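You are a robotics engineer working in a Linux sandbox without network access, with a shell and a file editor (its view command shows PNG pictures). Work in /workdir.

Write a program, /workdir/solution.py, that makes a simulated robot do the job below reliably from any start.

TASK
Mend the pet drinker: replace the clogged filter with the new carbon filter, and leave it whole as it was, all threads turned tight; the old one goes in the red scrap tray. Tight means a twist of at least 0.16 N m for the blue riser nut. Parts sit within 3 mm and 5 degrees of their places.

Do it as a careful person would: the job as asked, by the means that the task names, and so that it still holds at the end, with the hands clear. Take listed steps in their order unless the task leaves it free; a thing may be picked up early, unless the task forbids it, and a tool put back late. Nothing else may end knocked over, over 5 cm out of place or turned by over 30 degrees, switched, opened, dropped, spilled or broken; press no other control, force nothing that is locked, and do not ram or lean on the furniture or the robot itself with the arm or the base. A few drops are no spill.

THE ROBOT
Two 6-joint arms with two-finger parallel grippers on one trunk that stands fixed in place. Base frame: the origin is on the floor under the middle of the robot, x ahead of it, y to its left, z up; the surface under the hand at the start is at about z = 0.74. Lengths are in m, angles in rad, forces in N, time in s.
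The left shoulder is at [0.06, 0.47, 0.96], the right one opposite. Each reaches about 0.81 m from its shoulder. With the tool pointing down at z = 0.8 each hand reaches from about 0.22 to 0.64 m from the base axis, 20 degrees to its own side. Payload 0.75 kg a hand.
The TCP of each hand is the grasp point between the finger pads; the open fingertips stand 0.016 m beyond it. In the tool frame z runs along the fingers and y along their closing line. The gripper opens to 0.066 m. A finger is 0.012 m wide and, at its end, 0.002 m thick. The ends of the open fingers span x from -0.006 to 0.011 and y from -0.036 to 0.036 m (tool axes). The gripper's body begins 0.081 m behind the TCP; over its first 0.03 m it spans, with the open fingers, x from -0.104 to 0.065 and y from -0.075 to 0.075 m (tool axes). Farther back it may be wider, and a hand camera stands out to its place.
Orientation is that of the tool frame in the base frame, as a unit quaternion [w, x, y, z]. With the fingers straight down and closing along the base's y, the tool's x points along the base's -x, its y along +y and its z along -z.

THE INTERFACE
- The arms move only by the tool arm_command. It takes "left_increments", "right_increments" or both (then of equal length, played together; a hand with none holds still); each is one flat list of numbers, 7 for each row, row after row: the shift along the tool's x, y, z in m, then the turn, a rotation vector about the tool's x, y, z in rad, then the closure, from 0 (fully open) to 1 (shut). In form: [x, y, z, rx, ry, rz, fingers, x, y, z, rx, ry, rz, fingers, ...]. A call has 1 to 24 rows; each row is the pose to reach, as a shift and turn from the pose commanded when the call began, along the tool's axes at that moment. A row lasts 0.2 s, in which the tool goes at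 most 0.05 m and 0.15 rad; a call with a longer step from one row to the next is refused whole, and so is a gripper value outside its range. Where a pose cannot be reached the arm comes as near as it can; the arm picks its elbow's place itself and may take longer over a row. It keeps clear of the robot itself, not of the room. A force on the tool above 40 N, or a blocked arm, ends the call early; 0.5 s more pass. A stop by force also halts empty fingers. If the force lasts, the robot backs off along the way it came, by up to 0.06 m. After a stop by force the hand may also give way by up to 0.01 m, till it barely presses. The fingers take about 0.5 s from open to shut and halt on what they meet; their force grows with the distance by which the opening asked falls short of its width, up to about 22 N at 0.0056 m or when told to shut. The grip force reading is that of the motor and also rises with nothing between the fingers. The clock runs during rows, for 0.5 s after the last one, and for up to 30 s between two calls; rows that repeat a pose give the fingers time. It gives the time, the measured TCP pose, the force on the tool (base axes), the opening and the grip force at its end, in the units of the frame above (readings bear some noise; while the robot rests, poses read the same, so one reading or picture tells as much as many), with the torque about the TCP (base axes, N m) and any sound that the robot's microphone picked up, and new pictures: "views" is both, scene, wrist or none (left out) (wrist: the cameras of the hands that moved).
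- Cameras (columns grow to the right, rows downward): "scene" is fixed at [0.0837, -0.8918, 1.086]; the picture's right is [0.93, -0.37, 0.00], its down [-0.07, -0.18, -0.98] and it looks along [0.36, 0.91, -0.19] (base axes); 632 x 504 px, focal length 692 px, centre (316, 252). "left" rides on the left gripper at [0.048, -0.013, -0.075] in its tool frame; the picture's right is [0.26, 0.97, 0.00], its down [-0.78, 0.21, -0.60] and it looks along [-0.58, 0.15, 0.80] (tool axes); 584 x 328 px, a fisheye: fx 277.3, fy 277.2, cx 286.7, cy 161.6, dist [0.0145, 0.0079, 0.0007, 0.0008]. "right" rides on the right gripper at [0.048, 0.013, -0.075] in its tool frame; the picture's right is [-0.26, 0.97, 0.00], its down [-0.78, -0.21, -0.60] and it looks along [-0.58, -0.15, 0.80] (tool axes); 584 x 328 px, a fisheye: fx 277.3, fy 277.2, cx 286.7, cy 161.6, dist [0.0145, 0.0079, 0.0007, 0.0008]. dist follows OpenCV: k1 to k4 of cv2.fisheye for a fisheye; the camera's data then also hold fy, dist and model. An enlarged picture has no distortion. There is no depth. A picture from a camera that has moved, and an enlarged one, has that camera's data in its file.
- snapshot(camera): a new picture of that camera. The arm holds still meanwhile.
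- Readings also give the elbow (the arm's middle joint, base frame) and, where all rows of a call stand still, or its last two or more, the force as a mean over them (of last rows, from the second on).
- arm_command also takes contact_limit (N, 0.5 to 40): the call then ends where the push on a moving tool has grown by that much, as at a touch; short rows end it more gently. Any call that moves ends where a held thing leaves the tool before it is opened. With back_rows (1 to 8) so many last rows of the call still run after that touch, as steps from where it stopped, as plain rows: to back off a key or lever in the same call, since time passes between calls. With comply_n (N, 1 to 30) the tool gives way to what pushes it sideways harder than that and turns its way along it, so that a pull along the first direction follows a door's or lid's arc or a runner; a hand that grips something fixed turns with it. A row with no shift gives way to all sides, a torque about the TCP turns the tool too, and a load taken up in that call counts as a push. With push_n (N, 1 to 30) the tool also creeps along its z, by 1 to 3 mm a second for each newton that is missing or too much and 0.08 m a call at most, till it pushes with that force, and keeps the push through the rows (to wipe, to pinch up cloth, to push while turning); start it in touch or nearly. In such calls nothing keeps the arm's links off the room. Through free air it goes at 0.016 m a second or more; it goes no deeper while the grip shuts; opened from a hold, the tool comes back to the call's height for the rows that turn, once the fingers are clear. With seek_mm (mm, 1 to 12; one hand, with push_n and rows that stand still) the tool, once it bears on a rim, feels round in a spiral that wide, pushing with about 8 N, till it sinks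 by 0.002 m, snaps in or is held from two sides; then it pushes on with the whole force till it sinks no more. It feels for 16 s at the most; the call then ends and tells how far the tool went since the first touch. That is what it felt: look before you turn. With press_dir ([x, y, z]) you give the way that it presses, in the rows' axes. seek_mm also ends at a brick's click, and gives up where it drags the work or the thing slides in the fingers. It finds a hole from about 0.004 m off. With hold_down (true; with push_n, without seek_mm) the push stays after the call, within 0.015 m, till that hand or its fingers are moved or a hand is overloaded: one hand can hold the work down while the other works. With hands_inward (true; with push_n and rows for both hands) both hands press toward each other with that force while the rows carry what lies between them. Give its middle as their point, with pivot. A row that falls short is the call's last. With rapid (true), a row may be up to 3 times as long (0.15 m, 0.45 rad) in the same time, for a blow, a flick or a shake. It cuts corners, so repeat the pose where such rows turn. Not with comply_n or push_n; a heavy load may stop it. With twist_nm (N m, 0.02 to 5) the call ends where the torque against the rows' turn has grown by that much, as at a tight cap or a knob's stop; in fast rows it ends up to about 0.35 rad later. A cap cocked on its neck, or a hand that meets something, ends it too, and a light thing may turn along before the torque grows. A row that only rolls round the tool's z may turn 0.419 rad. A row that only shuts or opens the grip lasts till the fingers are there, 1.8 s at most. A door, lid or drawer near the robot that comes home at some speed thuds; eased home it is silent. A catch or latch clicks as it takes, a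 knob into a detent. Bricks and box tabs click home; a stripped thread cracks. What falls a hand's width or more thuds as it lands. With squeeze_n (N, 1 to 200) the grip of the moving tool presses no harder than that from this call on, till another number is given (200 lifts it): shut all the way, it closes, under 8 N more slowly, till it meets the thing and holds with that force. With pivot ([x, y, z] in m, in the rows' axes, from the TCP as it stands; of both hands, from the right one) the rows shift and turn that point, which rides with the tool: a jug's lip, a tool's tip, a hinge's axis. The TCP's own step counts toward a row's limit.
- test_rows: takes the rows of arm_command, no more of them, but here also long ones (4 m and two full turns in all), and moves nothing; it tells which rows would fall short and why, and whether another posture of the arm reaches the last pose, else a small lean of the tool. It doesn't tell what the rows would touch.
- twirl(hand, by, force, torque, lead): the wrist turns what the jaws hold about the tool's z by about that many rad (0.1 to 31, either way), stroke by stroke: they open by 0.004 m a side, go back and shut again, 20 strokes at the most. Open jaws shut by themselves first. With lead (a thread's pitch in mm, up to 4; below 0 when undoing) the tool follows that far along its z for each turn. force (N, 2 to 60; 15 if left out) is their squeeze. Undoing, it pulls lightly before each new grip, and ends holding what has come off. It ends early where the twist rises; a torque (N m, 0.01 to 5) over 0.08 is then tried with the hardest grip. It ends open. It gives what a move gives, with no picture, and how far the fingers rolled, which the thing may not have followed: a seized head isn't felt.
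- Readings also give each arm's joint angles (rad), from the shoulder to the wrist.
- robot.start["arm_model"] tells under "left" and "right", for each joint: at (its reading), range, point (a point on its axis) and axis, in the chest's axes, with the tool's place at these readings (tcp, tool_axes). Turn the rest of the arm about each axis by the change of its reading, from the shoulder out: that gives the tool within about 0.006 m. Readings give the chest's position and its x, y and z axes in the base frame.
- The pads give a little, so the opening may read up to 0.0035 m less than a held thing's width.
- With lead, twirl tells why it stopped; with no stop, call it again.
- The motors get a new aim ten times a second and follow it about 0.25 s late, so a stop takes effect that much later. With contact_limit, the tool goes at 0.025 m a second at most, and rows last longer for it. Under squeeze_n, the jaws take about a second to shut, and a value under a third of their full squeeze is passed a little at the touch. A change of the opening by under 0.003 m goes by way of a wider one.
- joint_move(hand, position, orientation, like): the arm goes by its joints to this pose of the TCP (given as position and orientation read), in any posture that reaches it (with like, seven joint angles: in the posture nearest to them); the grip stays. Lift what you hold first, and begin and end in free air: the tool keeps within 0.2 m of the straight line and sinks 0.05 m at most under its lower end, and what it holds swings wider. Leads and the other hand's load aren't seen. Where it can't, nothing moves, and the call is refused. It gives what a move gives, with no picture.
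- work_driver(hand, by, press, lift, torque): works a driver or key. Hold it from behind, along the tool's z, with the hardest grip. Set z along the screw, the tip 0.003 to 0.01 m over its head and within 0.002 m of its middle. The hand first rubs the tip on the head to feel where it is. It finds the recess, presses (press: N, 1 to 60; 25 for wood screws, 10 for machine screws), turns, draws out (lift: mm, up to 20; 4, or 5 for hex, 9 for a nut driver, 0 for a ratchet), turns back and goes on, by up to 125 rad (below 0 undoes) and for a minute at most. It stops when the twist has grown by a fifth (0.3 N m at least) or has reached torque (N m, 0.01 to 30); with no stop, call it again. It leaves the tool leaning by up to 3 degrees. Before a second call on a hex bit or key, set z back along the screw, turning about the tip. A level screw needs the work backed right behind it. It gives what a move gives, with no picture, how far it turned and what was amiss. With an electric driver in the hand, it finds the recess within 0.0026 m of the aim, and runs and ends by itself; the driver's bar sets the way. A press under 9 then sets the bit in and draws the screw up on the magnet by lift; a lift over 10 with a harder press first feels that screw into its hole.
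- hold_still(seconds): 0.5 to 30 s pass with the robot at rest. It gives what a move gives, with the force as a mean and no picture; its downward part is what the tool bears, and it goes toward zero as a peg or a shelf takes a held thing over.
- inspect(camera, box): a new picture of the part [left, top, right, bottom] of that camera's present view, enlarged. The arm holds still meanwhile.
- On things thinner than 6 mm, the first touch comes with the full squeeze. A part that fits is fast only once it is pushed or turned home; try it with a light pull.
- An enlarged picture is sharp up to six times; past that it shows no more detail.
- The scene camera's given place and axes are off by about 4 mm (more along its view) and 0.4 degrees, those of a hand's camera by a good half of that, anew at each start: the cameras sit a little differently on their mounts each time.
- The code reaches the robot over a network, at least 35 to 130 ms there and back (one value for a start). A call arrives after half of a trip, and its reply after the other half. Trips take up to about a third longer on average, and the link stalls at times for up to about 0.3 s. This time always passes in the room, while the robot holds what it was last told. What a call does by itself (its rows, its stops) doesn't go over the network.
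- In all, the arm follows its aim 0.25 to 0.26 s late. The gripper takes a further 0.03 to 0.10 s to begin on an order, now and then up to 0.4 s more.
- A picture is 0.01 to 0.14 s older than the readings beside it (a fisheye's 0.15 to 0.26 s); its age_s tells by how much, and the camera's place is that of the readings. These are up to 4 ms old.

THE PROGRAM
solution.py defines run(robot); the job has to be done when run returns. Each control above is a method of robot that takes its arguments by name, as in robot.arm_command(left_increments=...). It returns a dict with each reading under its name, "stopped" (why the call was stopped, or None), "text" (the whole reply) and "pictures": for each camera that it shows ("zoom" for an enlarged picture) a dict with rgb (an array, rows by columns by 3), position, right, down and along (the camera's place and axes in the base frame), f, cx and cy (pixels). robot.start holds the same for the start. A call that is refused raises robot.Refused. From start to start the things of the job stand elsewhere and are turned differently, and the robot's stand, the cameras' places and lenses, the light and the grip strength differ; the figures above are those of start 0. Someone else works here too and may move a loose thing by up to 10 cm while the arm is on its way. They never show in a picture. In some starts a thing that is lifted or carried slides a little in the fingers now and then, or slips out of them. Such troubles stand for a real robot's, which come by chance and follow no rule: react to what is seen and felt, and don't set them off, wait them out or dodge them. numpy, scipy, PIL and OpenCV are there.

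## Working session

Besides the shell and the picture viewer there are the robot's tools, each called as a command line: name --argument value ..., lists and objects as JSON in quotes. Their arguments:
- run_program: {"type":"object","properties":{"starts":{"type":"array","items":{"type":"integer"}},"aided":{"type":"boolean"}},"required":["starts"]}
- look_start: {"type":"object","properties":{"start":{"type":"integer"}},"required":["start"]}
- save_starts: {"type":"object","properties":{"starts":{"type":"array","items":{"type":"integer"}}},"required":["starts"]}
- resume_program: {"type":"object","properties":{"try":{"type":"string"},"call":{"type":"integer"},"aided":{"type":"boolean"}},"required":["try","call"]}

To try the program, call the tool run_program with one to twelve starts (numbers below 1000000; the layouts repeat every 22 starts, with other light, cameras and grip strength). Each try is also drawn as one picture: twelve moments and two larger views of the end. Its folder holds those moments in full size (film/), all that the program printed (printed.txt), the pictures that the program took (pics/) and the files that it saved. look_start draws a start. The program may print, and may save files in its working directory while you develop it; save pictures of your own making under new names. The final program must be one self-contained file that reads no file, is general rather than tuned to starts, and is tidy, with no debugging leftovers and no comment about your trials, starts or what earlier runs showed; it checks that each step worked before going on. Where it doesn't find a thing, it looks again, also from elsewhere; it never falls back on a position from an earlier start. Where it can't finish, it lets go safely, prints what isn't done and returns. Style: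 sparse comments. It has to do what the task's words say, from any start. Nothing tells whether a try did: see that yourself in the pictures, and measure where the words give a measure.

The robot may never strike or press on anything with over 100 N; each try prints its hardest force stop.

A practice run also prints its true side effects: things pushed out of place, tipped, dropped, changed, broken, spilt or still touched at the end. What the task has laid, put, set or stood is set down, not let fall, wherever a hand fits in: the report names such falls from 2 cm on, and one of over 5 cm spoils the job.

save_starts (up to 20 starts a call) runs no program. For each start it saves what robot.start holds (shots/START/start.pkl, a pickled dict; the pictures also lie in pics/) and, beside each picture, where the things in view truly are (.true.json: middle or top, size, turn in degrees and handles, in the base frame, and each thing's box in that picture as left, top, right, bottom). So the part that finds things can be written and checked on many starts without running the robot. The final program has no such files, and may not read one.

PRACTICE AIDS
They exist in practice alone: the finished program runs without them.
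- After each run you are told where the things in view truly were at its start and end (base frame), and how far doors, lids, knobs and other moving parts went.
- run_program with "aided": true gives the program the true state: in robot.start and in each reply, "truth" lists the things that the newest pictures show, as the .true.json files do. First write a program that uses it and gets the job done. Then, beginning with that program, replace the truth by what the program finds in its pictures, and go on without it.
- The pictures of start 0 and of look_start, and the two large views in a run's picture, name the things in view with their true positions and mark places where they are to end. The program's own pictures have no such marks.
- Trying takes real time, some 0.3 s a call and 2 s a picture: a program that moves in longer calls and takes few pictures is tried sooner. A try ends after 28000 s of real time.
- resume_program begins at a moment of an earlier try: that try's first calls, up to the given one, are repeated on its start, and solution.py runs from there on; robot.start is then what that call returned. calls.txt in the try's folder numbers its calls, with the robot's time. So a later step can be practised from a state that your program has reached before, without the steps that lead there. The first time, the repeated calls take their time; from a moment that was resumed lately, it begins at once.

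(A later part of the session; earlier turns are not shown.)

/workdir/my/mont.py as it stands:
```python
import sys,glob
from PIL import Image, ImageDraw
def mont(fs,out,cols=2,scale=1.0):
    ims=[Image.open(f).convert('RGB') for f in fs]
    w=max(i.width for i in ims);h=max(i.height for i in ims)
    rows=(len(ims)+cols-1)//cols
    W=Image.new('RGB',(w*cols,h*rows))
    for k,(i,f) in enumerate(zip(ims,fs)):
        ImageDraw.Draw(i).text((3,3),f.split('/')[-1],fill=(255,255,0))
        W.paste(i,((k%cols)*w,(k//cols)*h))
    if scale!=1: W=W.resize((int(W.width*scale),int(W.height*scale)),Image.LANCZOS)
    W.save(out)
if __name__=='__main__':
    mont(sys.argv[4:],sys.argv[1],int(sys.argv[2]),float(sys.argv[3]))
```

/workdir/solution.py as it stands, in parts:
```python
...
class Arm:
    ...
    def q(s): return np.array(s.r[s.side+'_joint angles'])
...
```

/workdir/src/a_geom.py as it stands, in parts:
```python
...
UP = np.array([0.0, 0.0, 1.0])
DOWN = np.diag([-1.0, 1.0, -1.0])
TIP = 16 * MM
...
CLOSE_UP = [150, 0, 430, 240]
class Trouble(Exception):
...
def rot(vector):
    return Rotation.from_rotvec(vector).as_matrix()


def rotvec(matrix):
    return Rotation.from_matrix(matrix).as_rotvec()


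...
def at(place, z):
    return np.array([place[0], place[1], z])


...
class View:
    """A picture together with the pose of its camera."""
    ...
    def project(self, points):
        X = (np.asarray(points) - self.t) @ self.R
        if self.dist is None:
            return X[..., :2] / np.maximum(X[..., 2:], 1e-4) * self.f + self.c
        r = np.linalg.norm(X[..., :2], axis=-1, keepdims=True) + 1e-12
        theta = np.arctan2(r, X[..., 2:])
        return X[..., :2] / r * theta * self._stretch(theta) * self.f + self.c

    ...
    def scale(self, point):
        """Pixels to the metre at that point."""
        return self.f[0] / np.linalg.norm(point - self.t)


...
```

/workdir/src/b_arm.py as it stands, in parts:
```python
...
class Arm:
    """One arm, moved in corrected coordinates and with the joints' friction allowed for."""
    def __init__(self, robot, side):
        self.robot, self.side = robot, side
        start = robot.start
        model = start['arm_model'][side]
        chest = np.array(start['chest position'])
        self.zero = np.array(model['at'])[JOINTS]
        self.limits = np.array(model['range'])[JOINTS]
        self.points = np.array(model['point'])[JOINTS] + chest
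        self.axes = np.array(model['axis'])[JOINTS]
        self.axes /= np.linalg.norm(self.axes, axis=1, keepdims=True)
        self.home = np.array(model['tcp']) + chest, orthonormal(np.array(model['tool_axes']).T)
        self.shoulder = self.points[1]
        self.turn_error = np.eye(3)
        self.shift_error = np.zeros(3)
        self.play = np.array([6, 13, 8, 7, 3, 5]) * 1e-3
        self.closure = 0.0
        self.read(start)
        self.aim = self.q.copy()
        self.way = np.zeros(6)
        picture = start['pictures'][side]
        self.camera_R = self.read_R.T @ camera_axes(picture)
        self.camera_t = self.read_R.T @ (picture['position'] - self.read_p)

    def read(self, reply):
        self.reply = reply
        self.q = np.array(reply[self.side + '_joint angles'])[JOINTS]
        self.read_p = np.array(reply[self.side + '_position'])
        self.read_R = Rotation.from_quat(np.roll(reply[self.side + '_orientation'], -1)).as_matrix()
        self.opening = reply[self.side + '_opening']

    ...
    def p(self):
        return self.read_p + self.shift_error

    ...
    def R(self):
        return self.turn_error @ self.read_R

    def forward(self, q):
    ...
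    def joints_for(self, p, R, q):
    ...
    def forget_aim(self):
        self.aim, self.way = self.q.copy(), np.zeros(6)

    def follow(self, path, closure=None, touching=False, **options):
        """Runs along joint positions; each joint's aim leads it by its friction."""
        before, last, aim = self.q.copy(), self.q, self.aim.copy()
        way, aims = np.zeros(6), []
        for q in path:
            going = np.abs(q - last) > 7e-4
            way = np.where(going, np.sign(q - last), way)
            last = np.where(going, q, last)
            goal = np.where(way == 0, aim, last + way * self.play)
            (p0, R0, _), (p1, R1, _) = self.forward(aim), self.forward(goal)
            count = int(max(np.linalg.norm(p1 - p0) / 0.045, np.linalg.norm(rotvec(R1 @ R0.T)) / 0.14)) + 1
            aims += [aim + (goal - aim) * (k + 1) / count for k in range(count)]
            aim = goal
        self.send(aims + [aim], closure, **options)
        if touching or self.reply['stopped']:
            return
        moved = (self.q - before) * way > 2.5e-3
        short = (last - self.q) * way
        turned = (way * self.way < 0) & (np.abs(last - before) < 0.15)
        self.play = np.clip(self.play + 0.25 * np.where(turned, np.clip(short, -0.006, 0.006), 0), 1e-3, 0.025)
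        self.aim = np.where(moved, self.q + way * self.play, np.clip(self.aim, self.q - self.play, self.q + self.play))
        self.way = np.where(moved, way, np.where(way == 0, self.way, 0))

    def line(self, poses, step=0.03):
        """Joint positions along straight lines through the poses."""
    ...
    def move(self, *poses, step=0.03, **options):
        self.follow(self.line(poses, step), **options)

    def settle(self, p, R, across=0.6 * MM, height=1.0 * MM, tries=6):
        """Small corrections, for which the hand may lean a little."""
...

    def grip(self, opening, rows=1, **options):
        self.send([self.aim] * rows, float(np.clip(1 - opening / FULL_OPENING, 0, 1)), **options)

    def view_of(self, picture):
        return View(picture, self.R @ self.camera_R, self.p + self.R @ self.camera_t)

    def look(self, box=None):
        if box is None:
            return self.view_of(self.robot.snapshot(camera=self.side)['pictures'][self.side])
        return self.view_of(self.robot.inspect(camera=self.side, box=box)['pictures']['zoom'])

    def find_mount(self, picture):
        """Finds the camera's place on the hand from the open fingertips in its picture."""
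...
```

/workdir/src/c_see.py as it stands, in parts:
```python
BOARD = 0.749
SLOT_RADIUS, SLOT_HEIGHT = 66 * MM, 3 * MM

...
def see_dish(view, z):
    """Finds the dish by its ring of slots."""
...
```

```bash
cd /workdir; sed -i 's/SLOT_RADIUS, SLOT_HEIGHT = 66 \* MM/SLOT_RADIUS, SLOT_HEIGHT = 66.6 * MM/' src/c_see.py
cat > src/dbg.py <<'EOF'


import pickle
np.set_printoptions(precision=1, suppress=True, linewidth=200)
LOG = []
TRUTH = {}
class Spy:
    def __init__(self, robot):
        self._r = robot; self.start = robot.start; self.Refused = robot.Refused; self.n = 0
        self.note(robot.start)
    def note(self, r):
        for t in r.get('truth', []) or []: TRUTH[t['name']] = t
    def __getattr__(self, name):
        f = getattr(self._r, name)
        def call(**kw):
            r = f(**kw); self.n += 1; self.note(r)
            extra = [l for l in r['text'].split('\n') if not l.startswith(('time:', 'left_', 'right_', 'chest', 'left joints allow', 'right joints allow')) and 'times; it has an f' not in l and l.strip()]
            if extra or r.get('stopped'): print('   [%d %s]' % (self.n, name), r.get('stopped'), ' / '.join(extra))
            return r
        return call
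def keep(tag, arm, view):
    LOG.append(dict(tag=tag, n=arm.robot.n, side=arm.side, p=arm.p, R=arm.R, opening=arm.opening, view={k: v for k, v in view.__dict__.items() if k != 'grey'}, truth=dict(TRUTH)))
def dump():
    pickle.dump(LOG, open('log.pkl', 'wb'))
def tr(name):
    t = TRUTH.get(name)
    return None if t is None else (t['centre'], t['yaw'], t['tilt'])
def state(tag, arm, p=None, R=None):
    print('%3d %-14s' % (arm.robot.n, tag), 't%.0f' % arm.reply['time'], (arm.p - (0 if p is None else p)) * 1e3, np.degrees(rotvec(arm.R @ (DOWN if R is None else R).T)), 'op %.1f' % (arm.opening * 1e3), 'F', arm.reply[arm.side + '_ft_force'], 'play', arm.play * 1e3)
EOF
cat > my/e4.py <<'EOF'
def run(robot):
    robot=Spy(robot)
    try: go(robot)
    finally: dump()
def level(arm,s,z):
    fix=rot(np.cross(s.axis,UP)); p=arm.p+fix@(s.p-arm.p)
    arm.turn_error=fix@arm.turn_error; arm.shift_error[2]+=z-p[2]
    return at(p,z)
def go(robot):
    L=Arm(robot,'left'); Rr=Arm(robot,'right')
    c=level(L,see_dish(L.view_of(robot.start['pictures']['left']),.843),.843); p1=L.p
    Rr.move((np.array([.3,-.3,1.0]),DOWN))
    L.move((at(c,max(L.p[2],.99))-[.03,0,0],DOWN),(at(c,.945),DOWN)); state('hover',L,at(c,.945))
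    pic=robot.inspect(camera='left',box=CLOSE_UP)['pictures']['zoom']
    print(L.find_mount(pic),L.camera_t*1e3)
    c=level(L,see_dish(L.view_of(pic),.843),.843); print('tank',c*1e3,np.degrees(rotvec(L.turn_error)),L.shift_error*1e3)
    def goto(tag,p,R=DOWN,**kw):
        L.move((p,R),**kw); state(tag,L,p,R); n=robot.n; L.settle(p,R); state('  settled %d'%(robot.n-n),L,p,R)
    def pic(tag,box=CLOSE_UP):
        v=L.look(box); keep(tag,L,v); return v
    def side(tag):
        v=View(robot.start['pictures']['scene']); u=v.project(L.p+[0,0,-.015]); w=v.scale(L.p)*.07
        robot.inspect(camera='scene',box=[u[0]-w,u[1]-w,u[0]+w,u[1]+w])
    def aside(name,spot,tip):
        L.move((at(L.p,.945),DOWN),step=.01); state('lifted',L); pic(name+' held')
        L.move((at(spot,.945),DOWN),(at(spot,BOARD+tip+TIP+.02),DOWN)); goto('over',at(spot,BOARD+tip+TIP+.008))
        L.move((at(spot,BOARD+tip+TIP-.004),DOWN),step=.005,touching=True); state('down',L,at(spot,BOARD+tip+TIP))
        L.grip(L.opening+.014); L.move((at(spot,BOARD+.07),DOWN),closure=None); L.grip(.066); pic(name+' board'); print(tr(name))
        L.move((at(spot,.945),DOWN),(at(c,.945),DOWN)); pic('after '+name)
    goto('hover',at(c,.945)); s=see_dish(pic('all'),.843); print(s.p*1e3,s.tilt)
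    goto('cap',at(c,.890+TIP),closure=.3); s=see_dish(pic('capnear'),.843); print(s.p*1e3,s.tilt); side('')
    L.grip(0); state('gripped',L,at(c,.890+TIP)); pic('capgrip'); side('')
    for k in range(8):
        L.follow(L.line([(at(c,.890+TIP+.01*(k+1)),DOWN)]),touching=True); state('pull',L,at(c,.890+TIP))
        if L.p[2]>.89+TIP+.012: break
    aside('orange spout cap',c+[-.14,.12,0],.002)
    goto('leaf',at(c,.881+TIP),closure=.3); pic('leafnear'); side('')
    L.grip(0); state('gripped',L,at(c,.881+TIP)); pic('leafgrip')
    aside('green leaf spout',c+[-.06,.16,0],.008)
    goto('nut',at(c,.862+TIP),closure=.2); pic('nutnear'); side('')
    L.grip(0); state('gripped',L,at(c,.862+TIP)); pic('nutgrip')
    for k in range(3):
        L.read(robot.twirl(hand='left',by=-6.28,force=20,lead=-2)); state('twirl',L,at(c,.862+TIP)); pic('twirl'); side(''); print(tr('blue riser nut'))
EOF
cat src/a_geom.py src/b_arm.py src/c_see.py src/dbg.py my/e4.py > solution.py
```

```text
(no output)
```

run_program --starts '[0]' --aided true

```text
start 0: the program ran to its end; ended at 252 s after 78 calls; force stops 3, the hardest at 47 N; side effects: none; picture: runs/008_start0/film.png
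truly, at the start (base frame, m): carbon filter middle [0.281, -0.16, 0.76], turned 135.0 degrees; steel hair sieve middle [0.43, 0.052, 0.832], turned -90.0 degrees; white drinking dish middle [0.43, 0.052, 0.851], turned -90.0 degrees; green leaf spout middle [0.43, 0.052, 0.88], turned -90.0 degrees; blue riser nut middle [0.43, 0.052, 0.866], turned -90.0 degrees; orange spout cap middle [0.43, 0.052, 0.896], turned -90.0 degrees; drinker scrap top [0.475, -0.258, 0.753], turned -90.0 degrees; pet drinker tank middle [0.43, 0.052, 0.822], turned -90.0 degrees; grey drinker board middle [0.4, 0.052, 0.744], turned -90.0 degrees; red scrap tray middle [0.475, -0.258, 0.764], turned -90.0 degrees
truly, at the end (base frame, m): carbon filter middle [0.281, -0.16, 0.76], turned 135.0 degrees; steel hair sieve middle [0.428, 0.057, 0.832], turned -86.0 degrees; white drinking dish middle [0.428, 0.057, 0.852], turned -86.0 degrees; green leaf spout middle [0.368, 0.212, 0.756], turned -93.0 degrees; blue riser nut middle [0.428, 0.057, 0.872], turned -166.0 degrees; orange spout cap middle [0.296, 0.165, 0.757], turned -89.0 degrees; clogged filter middle [0.428, 0.057, 0.818], turned -86.0 degrees; drinker scrap top [0.475, -0.258, 0.753], turned -90.0 degrees; pet drinker tank middle [0.428, 0.057, 0.822], turned -86.0 degrees; grey drinker board middle [0.4, 0.052, 0.744], turned -90.0 degrees; pet drinker leaflet middle [0.69, 0.052, 0.873], turned -90.0 degrees; red scrap tray middle [0.475, -0.258, 0.764], turned -90.0 degrees
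  3.3]
   [50 arm_command] None stops so far: 3, the hardest at 47 N
 50 lifted         t48 [431.   52.7 941.3] [ 0.3  0.3 -0.1] op 22.9 F [-5.0, 5.5, -2.0] play [ 4.9 11.7  3.9  1.2  1.3  3.3]
   [52 arm_command] None stops so far: 3, the hardest at 47 N
   [53 arm_command] None stops so far: 3, the hardest at 47 N
 53 over           t52 [ 0.1 -0.4 -0.1] [0.  0.1 0.1] op 22.9 F [0.5, 0.0, 1.4] play [ 4.9 11.7  3.9  1.8  1.3  3.4]
 53   settled 0    t52 [ 0.1 -0.4 -0.1] [0.  0.1 0.1] op 22.9 F [0.5, 0.0, 1.4] play [ 4.9 11.7  3.9  1.8  1.3  3.4]
   [54 arm_command] None stops so far: 3, the hardest at 47 N
 54 down           t54 [ 0.3 -0.8  2.8] [-0.1 -0.2 -0. ] op 22.9 F [-2.7, 3.2, 16.1] play [ 4.9 11.7  3.9  1.8  1.3  3.4]
   [55 arm_command] None stops so far: 3, the hardest at 47 N
   [56 arm_command] None stops so far: 3, the hardest at 47 N
   [57 arm_command] None stops so far: 3, the hardest at 47 N
([0.367, 0.212, 0.756], -93.0, 0)
   [59 arm_command] None stops so far: 3, the hardest at 47 N
   [61 arm_command] None stops so far: 3, the hardest at 47 N
 61 nut            t61 [ 1.5 -0.5  1.7] [ 0.1  0.  -0.2] op 52.9 F [-0.4, 0.4, -0.2] play [ 5.2 11.2  5.4  1.9  2.8  2.6]
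   [62 arm_command] None stops so far: 3, the hardest at 47 N
   [63 arm_command] None stops so far: 3, the hardest at 47 N
   [64 arm_command] None stops so far: 3, the hardest at 47 N
   [65 arm_command] None stops so far: 3, the hardest at 47 N
 65   settled 4    t65 [-0.5 -0.2 -0.3] [0.1 0.4 0.2] op 52.9 F [1.2, -1.5, -0.7] play [ 5.4 11.2  2.4  1.   3.3  3.7]
   [68 arm_command] None stops so far: 3, the hardest at 47 N
 68 gripped        t66 [-0.4 -0.2 -0.2] [0.1 0.2 0.2] op 32.9 F [2.5, -2.4, -0.2] play [ 5.4 11.2  2.4  1.   3.3  3.7]
   [70 twirl] None stops so far: 3, the hardest at 47 N / fingers rolled: -6.283 / strokes: 7
 70 twirl          t137 [-2.9  1.6 -4.8] [ 0.3 -0.7 42.5] op 65.8 F [-1.7, 2.3, 0.0] play [ 5.4 11.2  2.4  1.   3.3  3.7]
([0.428, 0.053, 0.868], -95.0, 0)
   [73 twirl] None stops so far: 3, the hardest at 47 N / fingers rolled: -6.283 / strokes: 4
 73 twirl          t183 [-3.8  3.1 -5.2] [ 0.7 -1.  40.9] op 48.8 F [0.5, -0.8, 0.2] play [ 5.4 11.2  2.4  1.   3.3  3.7]
([0.427, 0.055, 0.87], -97.0, 0)
   [76 twirl] None stops so far: 3, the hardest at 47 N / fingers rolled: -5.114 / strokes: 6
 76 twirl          t252 [-2.9  3.8  2.8] [ 0.1 -0.4 97.7] op 66.0 F [1.4, -2.4, 1.5] play [ 5.4 11.2  2.4  1.   3.3  3.7]
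([0.428, 0.057, 0.872], -166.0, 0)
```

```bash
cd /workdir; d=$(ls -d runs/*start0 | tail -1); head -c 5000 $d/printed.txt; python3 my/mont.py my/a.png 6 .52 $(ls $d/pics/*zoom.png)
```

```text
  2 hover          t5 [ 2.2  0.7 -3.1] [ 0.3  0.1 -0.1] op 66.1 F [-0.2, -0.7, 0.8] play [ 6. 13.  8.  7.  3.  5.]
True [ 45.9 -12.8 -76.7]
tank [430.2  52.6 843. ] [ 2.1 -1.7 -0. ] [ 0.   0.  -1.5]
  4 hover          t6 [-3.8 -2.6  0.5] [ 0.   0.4 -0.1] op 66.1 F [-4.5, 5.2, -1.2] play [ 4.9 13.   8.   7.   1.5  4. ]
 10   settled 6    t12 [-0.3  0.3 -0.7] [ 0.2  0.1 -0.2] op 66.1 F [0.2, -0.9, -1.2] play [ 5.  11.4  7.4  1.2  1.   4.7]
[429.8  52.8 844.4] 0.057586990719226024
 12 cap            t14 [0.1 0.2 1. ] [-0.2  0.1 -0.2] op 46.0 F [-1.3, 0.8, 0.3] play [ 5.  11.4  7.4  1.2  1.   4.7]
 14   settled 2    t16 [ 0.1  0.  -0.8] [-0.  -0.2  0.2] op 46.0 F [0.8, -0.4, 1.3] play [ 5.  11.4  7.4  1.4  1.   4.4]
[429.7  52.8 843.3] 0.04480202481234232
 17 gripped        t17 [-0.   0.1 -1.3] [-0.  -0.2  0.2] op 21.0 F [2.1, -1.4, 4.4] play [ 5.  11.4  7.4  1.4  1.   4.4]
   [20 arm_command] None heard: pop
 20 pull           t18 [-0.9 -0.2  7. ] [ 0.1  0.3 -0.2] op 21.0 F [0.6, 0.3, -1.5] play [ 5.  11.4  7.4  1.4  1.   4.4]
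 21 pull           t19 [-0.8 -0.4 20.1] [ 0.   0.3 -0.2] op 21.0 F [0.1, -0.5, -2.3] play [ 5.  11.4  7.4  1.4  1.   4.4]
 22 lifted         t20 [428.   51.3 946.8] [ 0.   0.1 -0.1] op 21.0 F [-4.3, 5.6, -1.0] play [ 5.  11.4  7.4  1.4  1.   4.4]
   [25 arm_command] stopped in row 2 (left hand): the held thing left the tool; the commanded pose is now the measured one stopped in row 2 (left hand): the held thing left the tool; the commanded pose is now the measured one
 25 over           t24 [ 0.6 -0.4  6.5] [-0.3 -0.3 -0.1] op 0.1 F [-1.3, 1.0, 5.7] play [ 5.  11.4  7.4  1.4  1.   2.9]
   [28 arm_command] stopped in row 2 (left hand): the force on the tool passed its limit at 47 N (the readings are from after the stop); the commanded pose is now the measured one stops so far: 1, the hardest at 47 N / stopped in row 2 (left hand): the force on the tool passed its limit at 47 N (the readings are from after the stop); the commanded pose is now the measured one
   [29 arm_command] None stops so far: 1, the hardest at 47 N
   [30 arm_command] None stops so far: 1, the hardest at 47 N
   [31 arm_command] stopped in row 2 (left hand): the force on the tool passed its limit at 40 N (the readings are from after the stop); the commanded pose is now the measured one stops so far: 2, the hardest at 47 N / stopped in row 2 (left hand): the force on the tool passed its limit at 40 N (the readings are from after the stop); the commanded pose is now the measured one
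 31   settled 6    t30 [ 1.5 -1.6  6.7] [-0.9 -1.  -0.2] op 0.2 F [-1.9, 1.9, 7.2] play [ 5.  11.4  7.4  1.4  1.   2.7]
   [32 arm_command] None stops so far: 2, the hardest at 47 N
 32 down           t32 [ 4.5 -6.1 14.2] [-1.6 -1.  -0.3] op 0.3 F [-10.2, 11.8, 36.2] play [ 5.  11.4  7.4  1.4  1.   2.7]
   [33 arm_command] stopped in row 1 (left hand): the force on the tool passed its limit at 40 N (the readings are from after the stop); the commanded pose is now the measured one stops so far: 3, the hardest at 47 N / stopped in row 1 (left hand): the force on the tool passed its limit at 40 N (the readings are from after the stop); the commanded pose is now the measured one
   [34 arm_command] None stops so far: 3, the hardest at 47 N
   [35 arm_command] None stops so far: 3, the hardest at 47 N
([0.296, 0.166, 0.757], -89.0, 0)
   [37 arm_command] None stops so far: 3, the hardest at 47 N
   [39 arm_command] None stops so far: 3, the hardest at 47 N
 39 leaf           t40 [-0.3  1.6 -1.7] [ 0.2 -0.2  0.1] op 46.3 F [-1.4, 1.1, 6.8] play [ 4.9 11.4  7.4  1.4  1.   3.3]
   [40 arm_command] None stops so far: 3, the hardest at 47 N
   [41 arm_command] None stops so far: 3, the hardest at 47 N
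   [42 arm_command] None stops so far: 3, the hardest at 47 N
   [43 arm_command] None stops so far: 3, the hardest at 47 N
   [44 arm_command] None stops so far: 3, the hardest at 47 N
   [45 arm_command] None stops so far: 3, the hardest at 47 N
 45   settled 6    t45 [ 1.1 -1.3  3.3] [-0.2 -0.2  0.1] op 45.8 F [-0.1, 0.1, -1.0] play [ 4.9 11.7  3.9  1.2  1.3  3.3]
   [48 arm_command] None stops so far: 3, the hardest at 47 N
 48 gripped        t46 [ 1.3 -0.8  3.8] [-0.1 -0.3  0.1] op 22.9 F [0.1, 0.0, -0.3] play [ 4.9 11.7  3.9  1.2  1.3  3.3]
   [50 arm_command] None stops so far: 3, the hardest at 47 N
 50 lifted         t48 [431.   52.7 941.3] [ 0.3  0.3 -0.1] op 22.9 F [-5.0, 5.5, -2.0] play [ 4.9 11.7  3.9  1.2  1.3  3.3]
   [52 arm_command] None stops so far: 3, the hardest at 47 N
   [53 arm_command] None stops so far: 3, the hardest at 47 N
 53 over           t52 [ 0.1 -0.4 -0.1] [0.  0.1 0.1] op 22.9 F [0.5, 0.0, 1.4] play [ 4.9 11.7  3.9  1.8  1.3  3.4]
 53   settled 0    t52 [ 0.1 -0.4 -0.1] [0.  0.1 0.1] op 22.9 F [0.5, 0.0, 1.4] play [ 4.9 11.7  3.9  1.8  1.3  3.4]
   [54 arm_command] None stops so far: 3, the hardest at 47 N
 54 down           t54 [ 0.3 -0.8  2.8] [-0.1 -0.2 -0. ] op 22.9 F [-2.7, 3.2, 16.1] play [ 4.9 11.7  3.9  1.8  1.
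```

View /workdir/my/a.png

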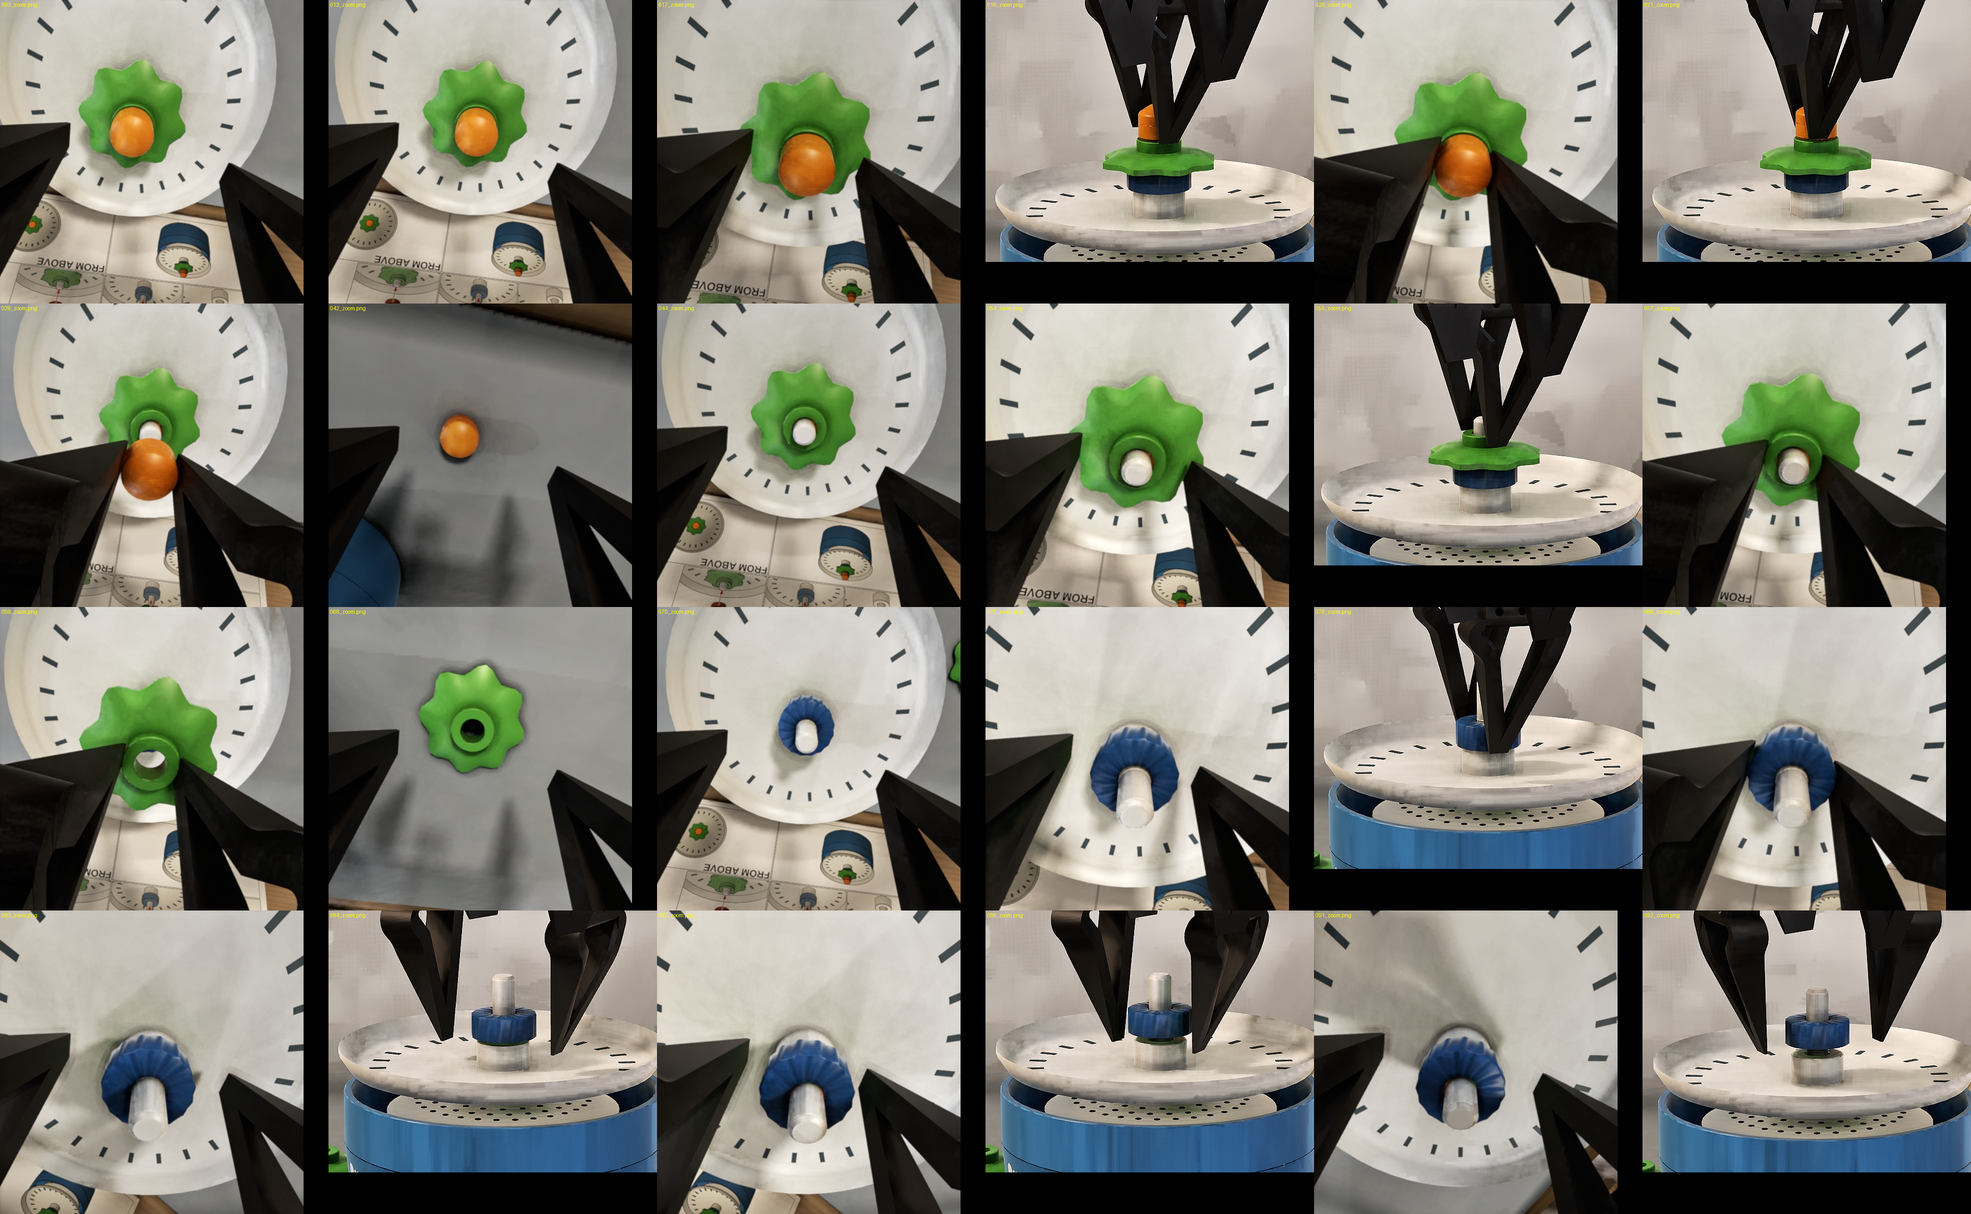

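```bash
cd /workdir
python3 - <<'EOF'
s=open('src/dbg.py').read()
s=s.replace("and 'times; it has an f' not in l and l.strip()]","and 'times; it has an f' not in l and l.strip() and not l.startswith(('stops so far', 'stopped in'))]")
open('src/dbg.py','w').write(s)
s=open('src/b_arm.py').read()
s=s.replace("np.array([6, 13, 8, 7, 3, 5]) * 1e-3","np.array([5, 12, 7, 2, 2, 4]) * 1e-3")
s=s.replace("""        moved = (self.q - before)""","""        JLOG.append((self.robot.n, before, last, self.q, way, self.way, self.aim.copy(), self.play))
        moved = (self.q - before)""")
s=s.replace("""    def grip(self""","""    def roll(self, angle, rise=0.0, step=0.3, **options):
        \"\"\"Turns the wrist alone, anticlockwise as seen from above.\"\"\"
        count = int(np.ceil(abs(angle) / step))
        rows = [[0, 0, -rise * k, 0, 0, -angle * k, self.closure] for k in np.r_[np.arange(1, count + 1) / count, 1]]
        self.read(self.robot.arm_command(**{self.side + '_increments': [float(x) for row in rows for x in row]}, **options))
        if self.reply['stopped']:
            return self.forget_aim()
        self.aim = self.joints_for(self.forward(self.aim)[0] + self.shift_error + UP * rise, self.turn_error @ self.forward(self.aim)[1], self.aim) if rise else self.aim
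        self.aim[5] += angle * np.sign(self.forward(self.aim)[2][5, 5])

    def grip(self""")
open('src/b_arm.py','w').write(s)
EOF
cat >> src/dbg.py <<'EOF'
JLOG = []
def dump():
    pickle.dump(LOG, open('log.pkl', 'wb')); pickle.dump(JLOG, open('jlog.pkl', 'wb'))
EOF
cat > my/e5.py <<'EOF'
def run(robot):
    robot=Spy(robot)
    try: go(robot)
    finally: dump()
def level(arm,s,z):
    fix=rot(np.cross(s.axis,UP)); p=arm.p+fix@(s.p-arm.p)
    arm.turn_error=fix@arm.turn_error; arm.shift_error[2]+=z-p[2]
    return at(p,z)
def go(robot):
    L=Arm(robot,'left'); Rr=Arm(robot,'right')
    c=level(L,see_dish(L.view_of(robot.start['pictures']['left']),.843),.843); p1=L.p
    Rr.move((np.array([.25,-.35,1.1]),DOWN))
    L.move((at(c,max(L.p[2],.99))-[.03,0,0],DOWN),(at(c,.945),DOWN))
    pic=robot.inspect(camera='left',box=CLOSE_UP)['pictures']['zoom']
    print(L.find_mount(pic),L.camera_t*1e3)
    c=level(L,see_dish(L.view_of(pic),.843),.843); print('tank',c*1e3,np.degrees(rotvec(L.turn_error)),L.shift_error*1e3)
    t0=np.array(TRUTH['pet drinker tank']['centre']); c0=c.copy()
    def goto(tag,p,R=DOWN,**kw):
        L.move((p,R),**kw); e=(L.p-p)*1e3; n=robot.n; L.settle(p,R); state(tag+' %d %s'%(robot.n-n,e),L,p,R)
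    def pic(tag,box=CLOSE_UP):
        v=L.look(box); keep(tag,L,v); return v
    def side(tag):
        v=View(robot.start['pictures']['scene']); u=v.project(L.p+[0,0,-.015]); w=v.scale(L.p)*.07
        robot.inspect(camera='scene',box=[u[0]-w,u[1]-w,u[0]+w,u[1]+w])
    def aside(name,spot,tip,top=.945):
        L.move((at(L.p,top),L.R),step=.01); state('lifted',L,at(c,top),L.R); pic(name+' held'); side('')
        L.move((at(spot,top),DOWN),(at(spot,BOARD+tip+TIP+.006),DOWN))
        if L.opening<.01: raise Trouble('lost')
        L.move((at(spot,BOARD+tip+TIP-.001),DOWN),step=.005,touching=True); state('down',L,at(spot,BOARD+tip+TIP))
        L.grip(L.opening+.014); L.move((at(spot,BOARD+.06),DOWN),closure=0); pic(name+' board'); print(tr(name))
        L.move((at(spot,.945),DOWN),(at(c,.945),DOWN)); pic('after '+name); print(tr('pet drinker tank'))
    goto('cap',at(c,.890+TIP),closure=.3)
    L.grip(0); aside('orange spout cap',c+[-.16,.10,0],.002)
    goto('leaf',at(c,.8825+TIP),closure=.4)
    L.grip(0); aside('green leaf spout',c+[-.15,.17,0],.0095)
    z=.862
    for k in range(6):
        L.roll(-2.75-L.q[5]); R=rot([0,0,rotvec(L.R@DOWN.T)[2]])@DOWN
        if k==0: L.move((at(c,.905),R))
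        s=see_dish(pic('nut%d'%k),.843); c=s.p if s else c; print('dish',(c-c0)*1e3,s and s.tilt,tr('blue riser nut'),tr('pet drinker tank'))
        if k==0: goto('nut',at(c,z+TIP),R,closure=.2)
        else: L.settle(at(c,z+TIP),R); state('nut',L,at(c,z+TIP),R)
        L.grip(0); state('gripped',L,at(c,z+TIP),R)
        L.roll(5.5); state('rolled',L,at(c,z+TIP),L.R); print(L.q,L.reply['left_ft_torque'])
        if k<5: L.grip(.05)
        z=min(z+.00175,.869)
    L.roll(-L.q[5]+.85+.0)  if False else None
    aside('blue riser nut',c+[-.16,.25,0],.002)
    c=at(c0+np.array(TRUTH['pet drinker tank']['centre'])-t0,0)
    goto('dish',at(c,.848+TIP),closure=.2); pic('dishnear'); L.grip(0); state('gripped',L,at(c,.848+TIP))
    aside('white drinking dish',c+[.03,.3,0],.005,.935)
    goto('sieve',at(c,.833+TIP),closure=.2); pic('sievenear'); side(''); L.grip(0); state('gripped',L,at(c,.833+TIP))
    aside('steel hair sieve',c+[-.02,.153,0]+[0.08,0,0],.012,.935)
    goto('old',at(c,.820+TIP),closure=.2); pic('oldnear'); side(''); L.grip(0); state('gripped',L,at(c,.820+TIP))
    aside('clogged filter',c+[-.16,-.02,0],.013,.935); side(''); pic('wide',None)
EOF
cat src/a_geom.py src/b_arm.py src/c_see.py src/dbg.py my/e5.py > solution.py
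```

```text
(no output)
```

run_program --starts '[3,12]' --aided true

```text
start 3: the program crashed; ended at 178 s after 121 calls; force stops 4, the hardest at 54 N; side effects: drinker spout on the floor; drinker tank was pushed out of place; drinker tank is still touched; picture: runs/009_start3/film.png
truly, at the start (base frame, m): carbon filter middle [0.311, 0.045, 0.76], turned 132.0 degrees; steel hair sieve middle [0.48, 0.202, 0.832], turned -90.0 degrees; white drinking dish middle [0.48, 0.202, 0.851], turned -90.0 degrees; green leaf spout middle [0.48, 0.202, 0.88], turned -90.0 degrees; blue riser nut middle [0.48, 0.202, 0.866], turned -90.0 degrees; orange spout cap middle [0.48, 0.202, 0.896], turned -90.0 degrees; drinker scrap top [0.525, -0.108, 0.753], turned -90.0 degrees; pet drinker tank middle [0.48, 0.202, 0.822], turned -90.0 degrees; grey drinker board middle [0.45, 0.202, 0.744], turned -90.0 degrees; red scrap tray middle [0.525, -0.108, 0.764], turned -90.0 degrees
truly, at the end (base frame, m): carbon filter middle [0.301, 0.062, 0.76], turned 132.0 degrees; steel hair sieve middle [0.258, 0.492, 0.829], turned 119.0 degrees; white drinking dish middle [0.256, 0.492, 0.848], turned 147.0 degrees; green leaf spout middle [0.281, 0.116, 0.007], turned -167.0 degrees; blue riser nut middle [0.255, 0.491, 0.874], turned -162.0 degrees; orange spout cap middle [0.309, 0.317, 0.757], turned -90.0 degrees; drinker scrap top [0.515, -0.091, 0.753], turned -90.0 degrees; pet drinker tank middle [0.26, 0.492, 0.819], turned 110.0 degrees
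0.0, 0)
 96 nut            t142 [-0.7 -0.3  0.3] [ 0.3 -0.1 -0.3] op 49.7 F [-0.4, 1.4, -2.0] play [ 5.7 12.9  5.3  1.2  1.6  4.7]
 97 gripped        t143 [-0.7 -0.5  0.5] [ 0.3 -0.1 -0.5] op 31.6 F [-1.3, 1.1, 0.2] play [ 5.7 12.9  5.3  1.2  1.6  4.7]
 98 rolled         t147 [-0.1 -0.2  2.2] [0. 0. 0.] op 31.6 F [1.1, 0.2, 0.5] play [ 5.7 12.9  5.3  1.2  1.6  4.7]
[0.6 0.6 1.3 0.  1.2 2.8] [0.27, -0.07, -0.06]
 99 lifted         t149 [ -6.1   2.1 -20.6] [0. 0. 0.] op 31.6 F [0.8, 0.6, -14.1] play [ 5.7 12.9  5.3  1.2  1.6  4.7]
   [102 arm_command] stopped in row 24 (left hand): the force on the tool passed its limit at 40 N (the readings are from after the stop); the commanded pose is now the measured one 
   [103 arm_command] stopped in row 6 (left hand): the force on the tool passed its limit at 54 N (the readings are from after the stop); the commanded pose is now the measured one 
103 down           t157 [ 20.4  -3.2 102.6] [-2.6 -5.4  0.9] op 27.7 F [-2.6, 0.7, 2.3] play [ 5.7 12.9  5.3  1.2  1.6  4.7]
   [105 arm_command] stopped in row 3 (left hand): the force on the tool passed its limit at 54 N (the readings are from after the stop); the commanded pose is now the measured one 
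([0.339, 0.445, 0.883], -130.0, 8)
([0.328, 0.438, 0.829], 142.0, 6)
   [114 arm_command] None heard: thud
115 dish 6 [  9.9 -15.1   9.6] t172 [-0.8  3.2 -1.2] [ 0.1 -0.1  0.7] op 52.7 F [-1.5, 0.2, -1.5] play [ 7.2 13.1  6.8  2.9  1.4  3.1]
117 gripped        t173 [1.6 0.9 1.3] [-0.3 -0.7  1. ] op 0.3 F [-0.7, -0.4, 1.4] play [ 7.2 13.1  6.8  2.9  1.4  3.1]
118 lifted         t175 [-0.7  2.9 -0.2] [0. 0. 0.] op 0.3 F [-0.4, 0.6, -1.4] play [ 7.2 13.1  6.8  1.8  1.4  3.1]
   [121 arm_command] stopped in row 10 (left hand): the force on the tool passed its limit at 45 N (the readings are from after the stop); the commanded pose is now the measured one 
Traceback (most recent call last):
  File "solution.py", line 421, in run
    try: go(robot)
         ~~^^^^^^^
  File "solution.py", line 469, in go
    aside('white drinking dish',c+[.03,.3,0],.005,.935)
    ~~~~~^^^^^^^^^^^^^^^^^^^^^^^^^^^^^^^^^^^^^^^^^^^^^^
  File "solution.py", line 446, in aside
    if L.opening<.01: raise Trouble('lost')
                      ^^^^^^^^^^^^^^^^^^^^^
<run_path>.Trouble: lost

start 12: the program crashed; ended at 186 s after 129 calls; force stops 4, the hardest at 53 N; side effects: drinker tank was pushed out of place; picture: runs/009_start12/film.png
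truly, at the start (base frame, m): carbon filter middle [0.301, -0.15, 0.76], turned 33.0 degrees; steel hair sieve middle [0.43, 0.052, 0.832], turned -90.0 degrees; white drinking dish middle [0.43, 0.052, 0.851], turned -90.0 degrees; green leaf spout middle [0.43, 0.052, 0.88], turned -90.0 degrees; blue riser nut middle [0.43, 0.052, 0.866], turned -90.0 degrees; orange spout cap middle [0.43, 0.052, 0.896], turned -90.0 degrees; drinker scrap top [0.475, -0.258, 0.753], turned -90.0 degrees; pet drinker tank middle [0.43, 0.052, 0.822], turned -90.0 degrees; grey drinker board middle [0.4, 0.052, 0.744], turned -90.0 degrees; red scrap tray middle [0.475, -0.258, 0.764], turned -90.0 degrees; pet drinker leaflet middle [0.69, 0.052, 0.873], turned -90.0 degrees
truly, at the end (base frame, m): carbon filter middle [0.292, -0.144, 0.76], turned 34.0 degrees; steel hair sieve middle [0.364, 0.15, 0.832], turned -77.0 degrees; white drinking dish middle [0.363, 0.15, 0.852], turned -82.0 degrees; green leaf spout middle [0.272, 0.216, 0.756], turned -92.0 degrees; blue riser nut middle [0.364, 0.15, 0.877], turned -21.0 degrees; orange spout cap middle [0.258, 0.156, 0.757], turned -88.0 degrees; clogged filter middle [0.363, 0.151, 0.818], turned -80.0 degrees; drinker scrap top [0.467, -0.25, 0.753], turned -90.0 degrees; pet drinker tank middle [0.364, 0.15, 0.822], turned -79.0 degrees; grey drinker board middle [0.39, 0.058, 0.744], turned -90.0 degrees; red scrap tray middle [0.467, -0.25, 0.764], turned -90.0 degrees; white baking board middle [0.455, 0.052, 0.556], turned -90.0 degrees
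ay [ 4.8 16.4  4.   1.2  3.7  5.5]
104 gripped        t148 [-0.8  0.6  0.8] [1.  0.9 0.3] op 32.3 F [-1.5, 0.8, -0.3] play [ 4.8 16.4  4.   1.2  3.7  5.5]
105 rolled         t153 [-0.6  1.1  3.3] [0. 0. 0.] op 32.1 F [-1.1, 0.6, -3.6] play [ 4.8 16.4  4.   1.2  3.7  5.5]
[ 0.9  0.8  0.8 -0.1  1.5  2.8] [0.04, 0.08, -0.08]
106 lifted         t155 [ -3.3   3.  -19.1] [0. 0. 0.] op 32.1 F [-5.7, 6.1, -12.0] play [ 4.8 16.4  4.   1.2  3.7  5.5]
   [109 arm_command] stopped in row 4 (left hand): the arm was blocked; the commanded pose is now the measured one 
   [111 arm_command] stopped in row 5 (left hand): the force on the tool passed its limit at 40 N (the readings are from after the stop); the commanded pose is now the measured one 
111 down           t163 [ 110.9 -159.9  118.1] [-8.  -3.9 55.3] op 28.9 F [-0.7, -0.3, -3.3] play [ 4.8 16.4  4.   1.2  3.7  5.5]
([0.299, 0.22, 0.885], 6.0, 52)
([0.382, 0.122, 0.822], -77.0, 0)
   [118 arm_command] stopped in row 3 (left hand): the force on the tool passed its limit at 51 N (the readings are from after the stop); the commanded pose is now the measured one 
   [120 arm_command] stopped in row 3 (left hand): the force on the tool passed its limit at 51 N (the readings are from after the stop); the commanded pose is now the measured one 
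   [122 arm_command] stopped in row 3 (left hand): the force on the tool passed its limit at 53 N (the readings are from after the stop); the commanded pose is now the measured one 
123 dish 6 [ 13.7 -16.5  40. ] t179 [ 14.6 -17.9  41.4] [-5.9 -5.3 -0.5] op 50.4 F [10.0, -12.4, 28.1] play [ 4.  16.4  4.   2.7  3.7  5.5]
125 gripped        t180 [15.3 -9.  30.1] [-4.3 -3.7  0.9] op 0.1 F [8.8, -10.0, 22.5] play [ 4.  16.4  4.   2.7  3.7  5.5]
126 lifted         t182 [ -1.8   6.  -33.1] [0. 0. 0.] op 0.1 F [-0.5, 0.6, -1.6] play [ 4.  16.4  4.   2.7  3.7  5.5]
Traceback (most recent call last):
  File "solution.py", line 421, in run
    try: go(robot)
         ~~^^^^^^^
  File "solution.py", line 469, in go
    aside('white drinking dish',c+[.03,.3,0],.005,.935)
    ~~~~~^^^^^^^^^^^^^^^^^^^^^^^^^^^^^^^^^^^^^^^^^^^^^^
  File "solution.py", line 446, in aside
    if L.opening<.01: raise Trouble('lost')
                      ^^^^^^^^^^^^^^^^^^^^^
<run_path>.Trouble: lost
```

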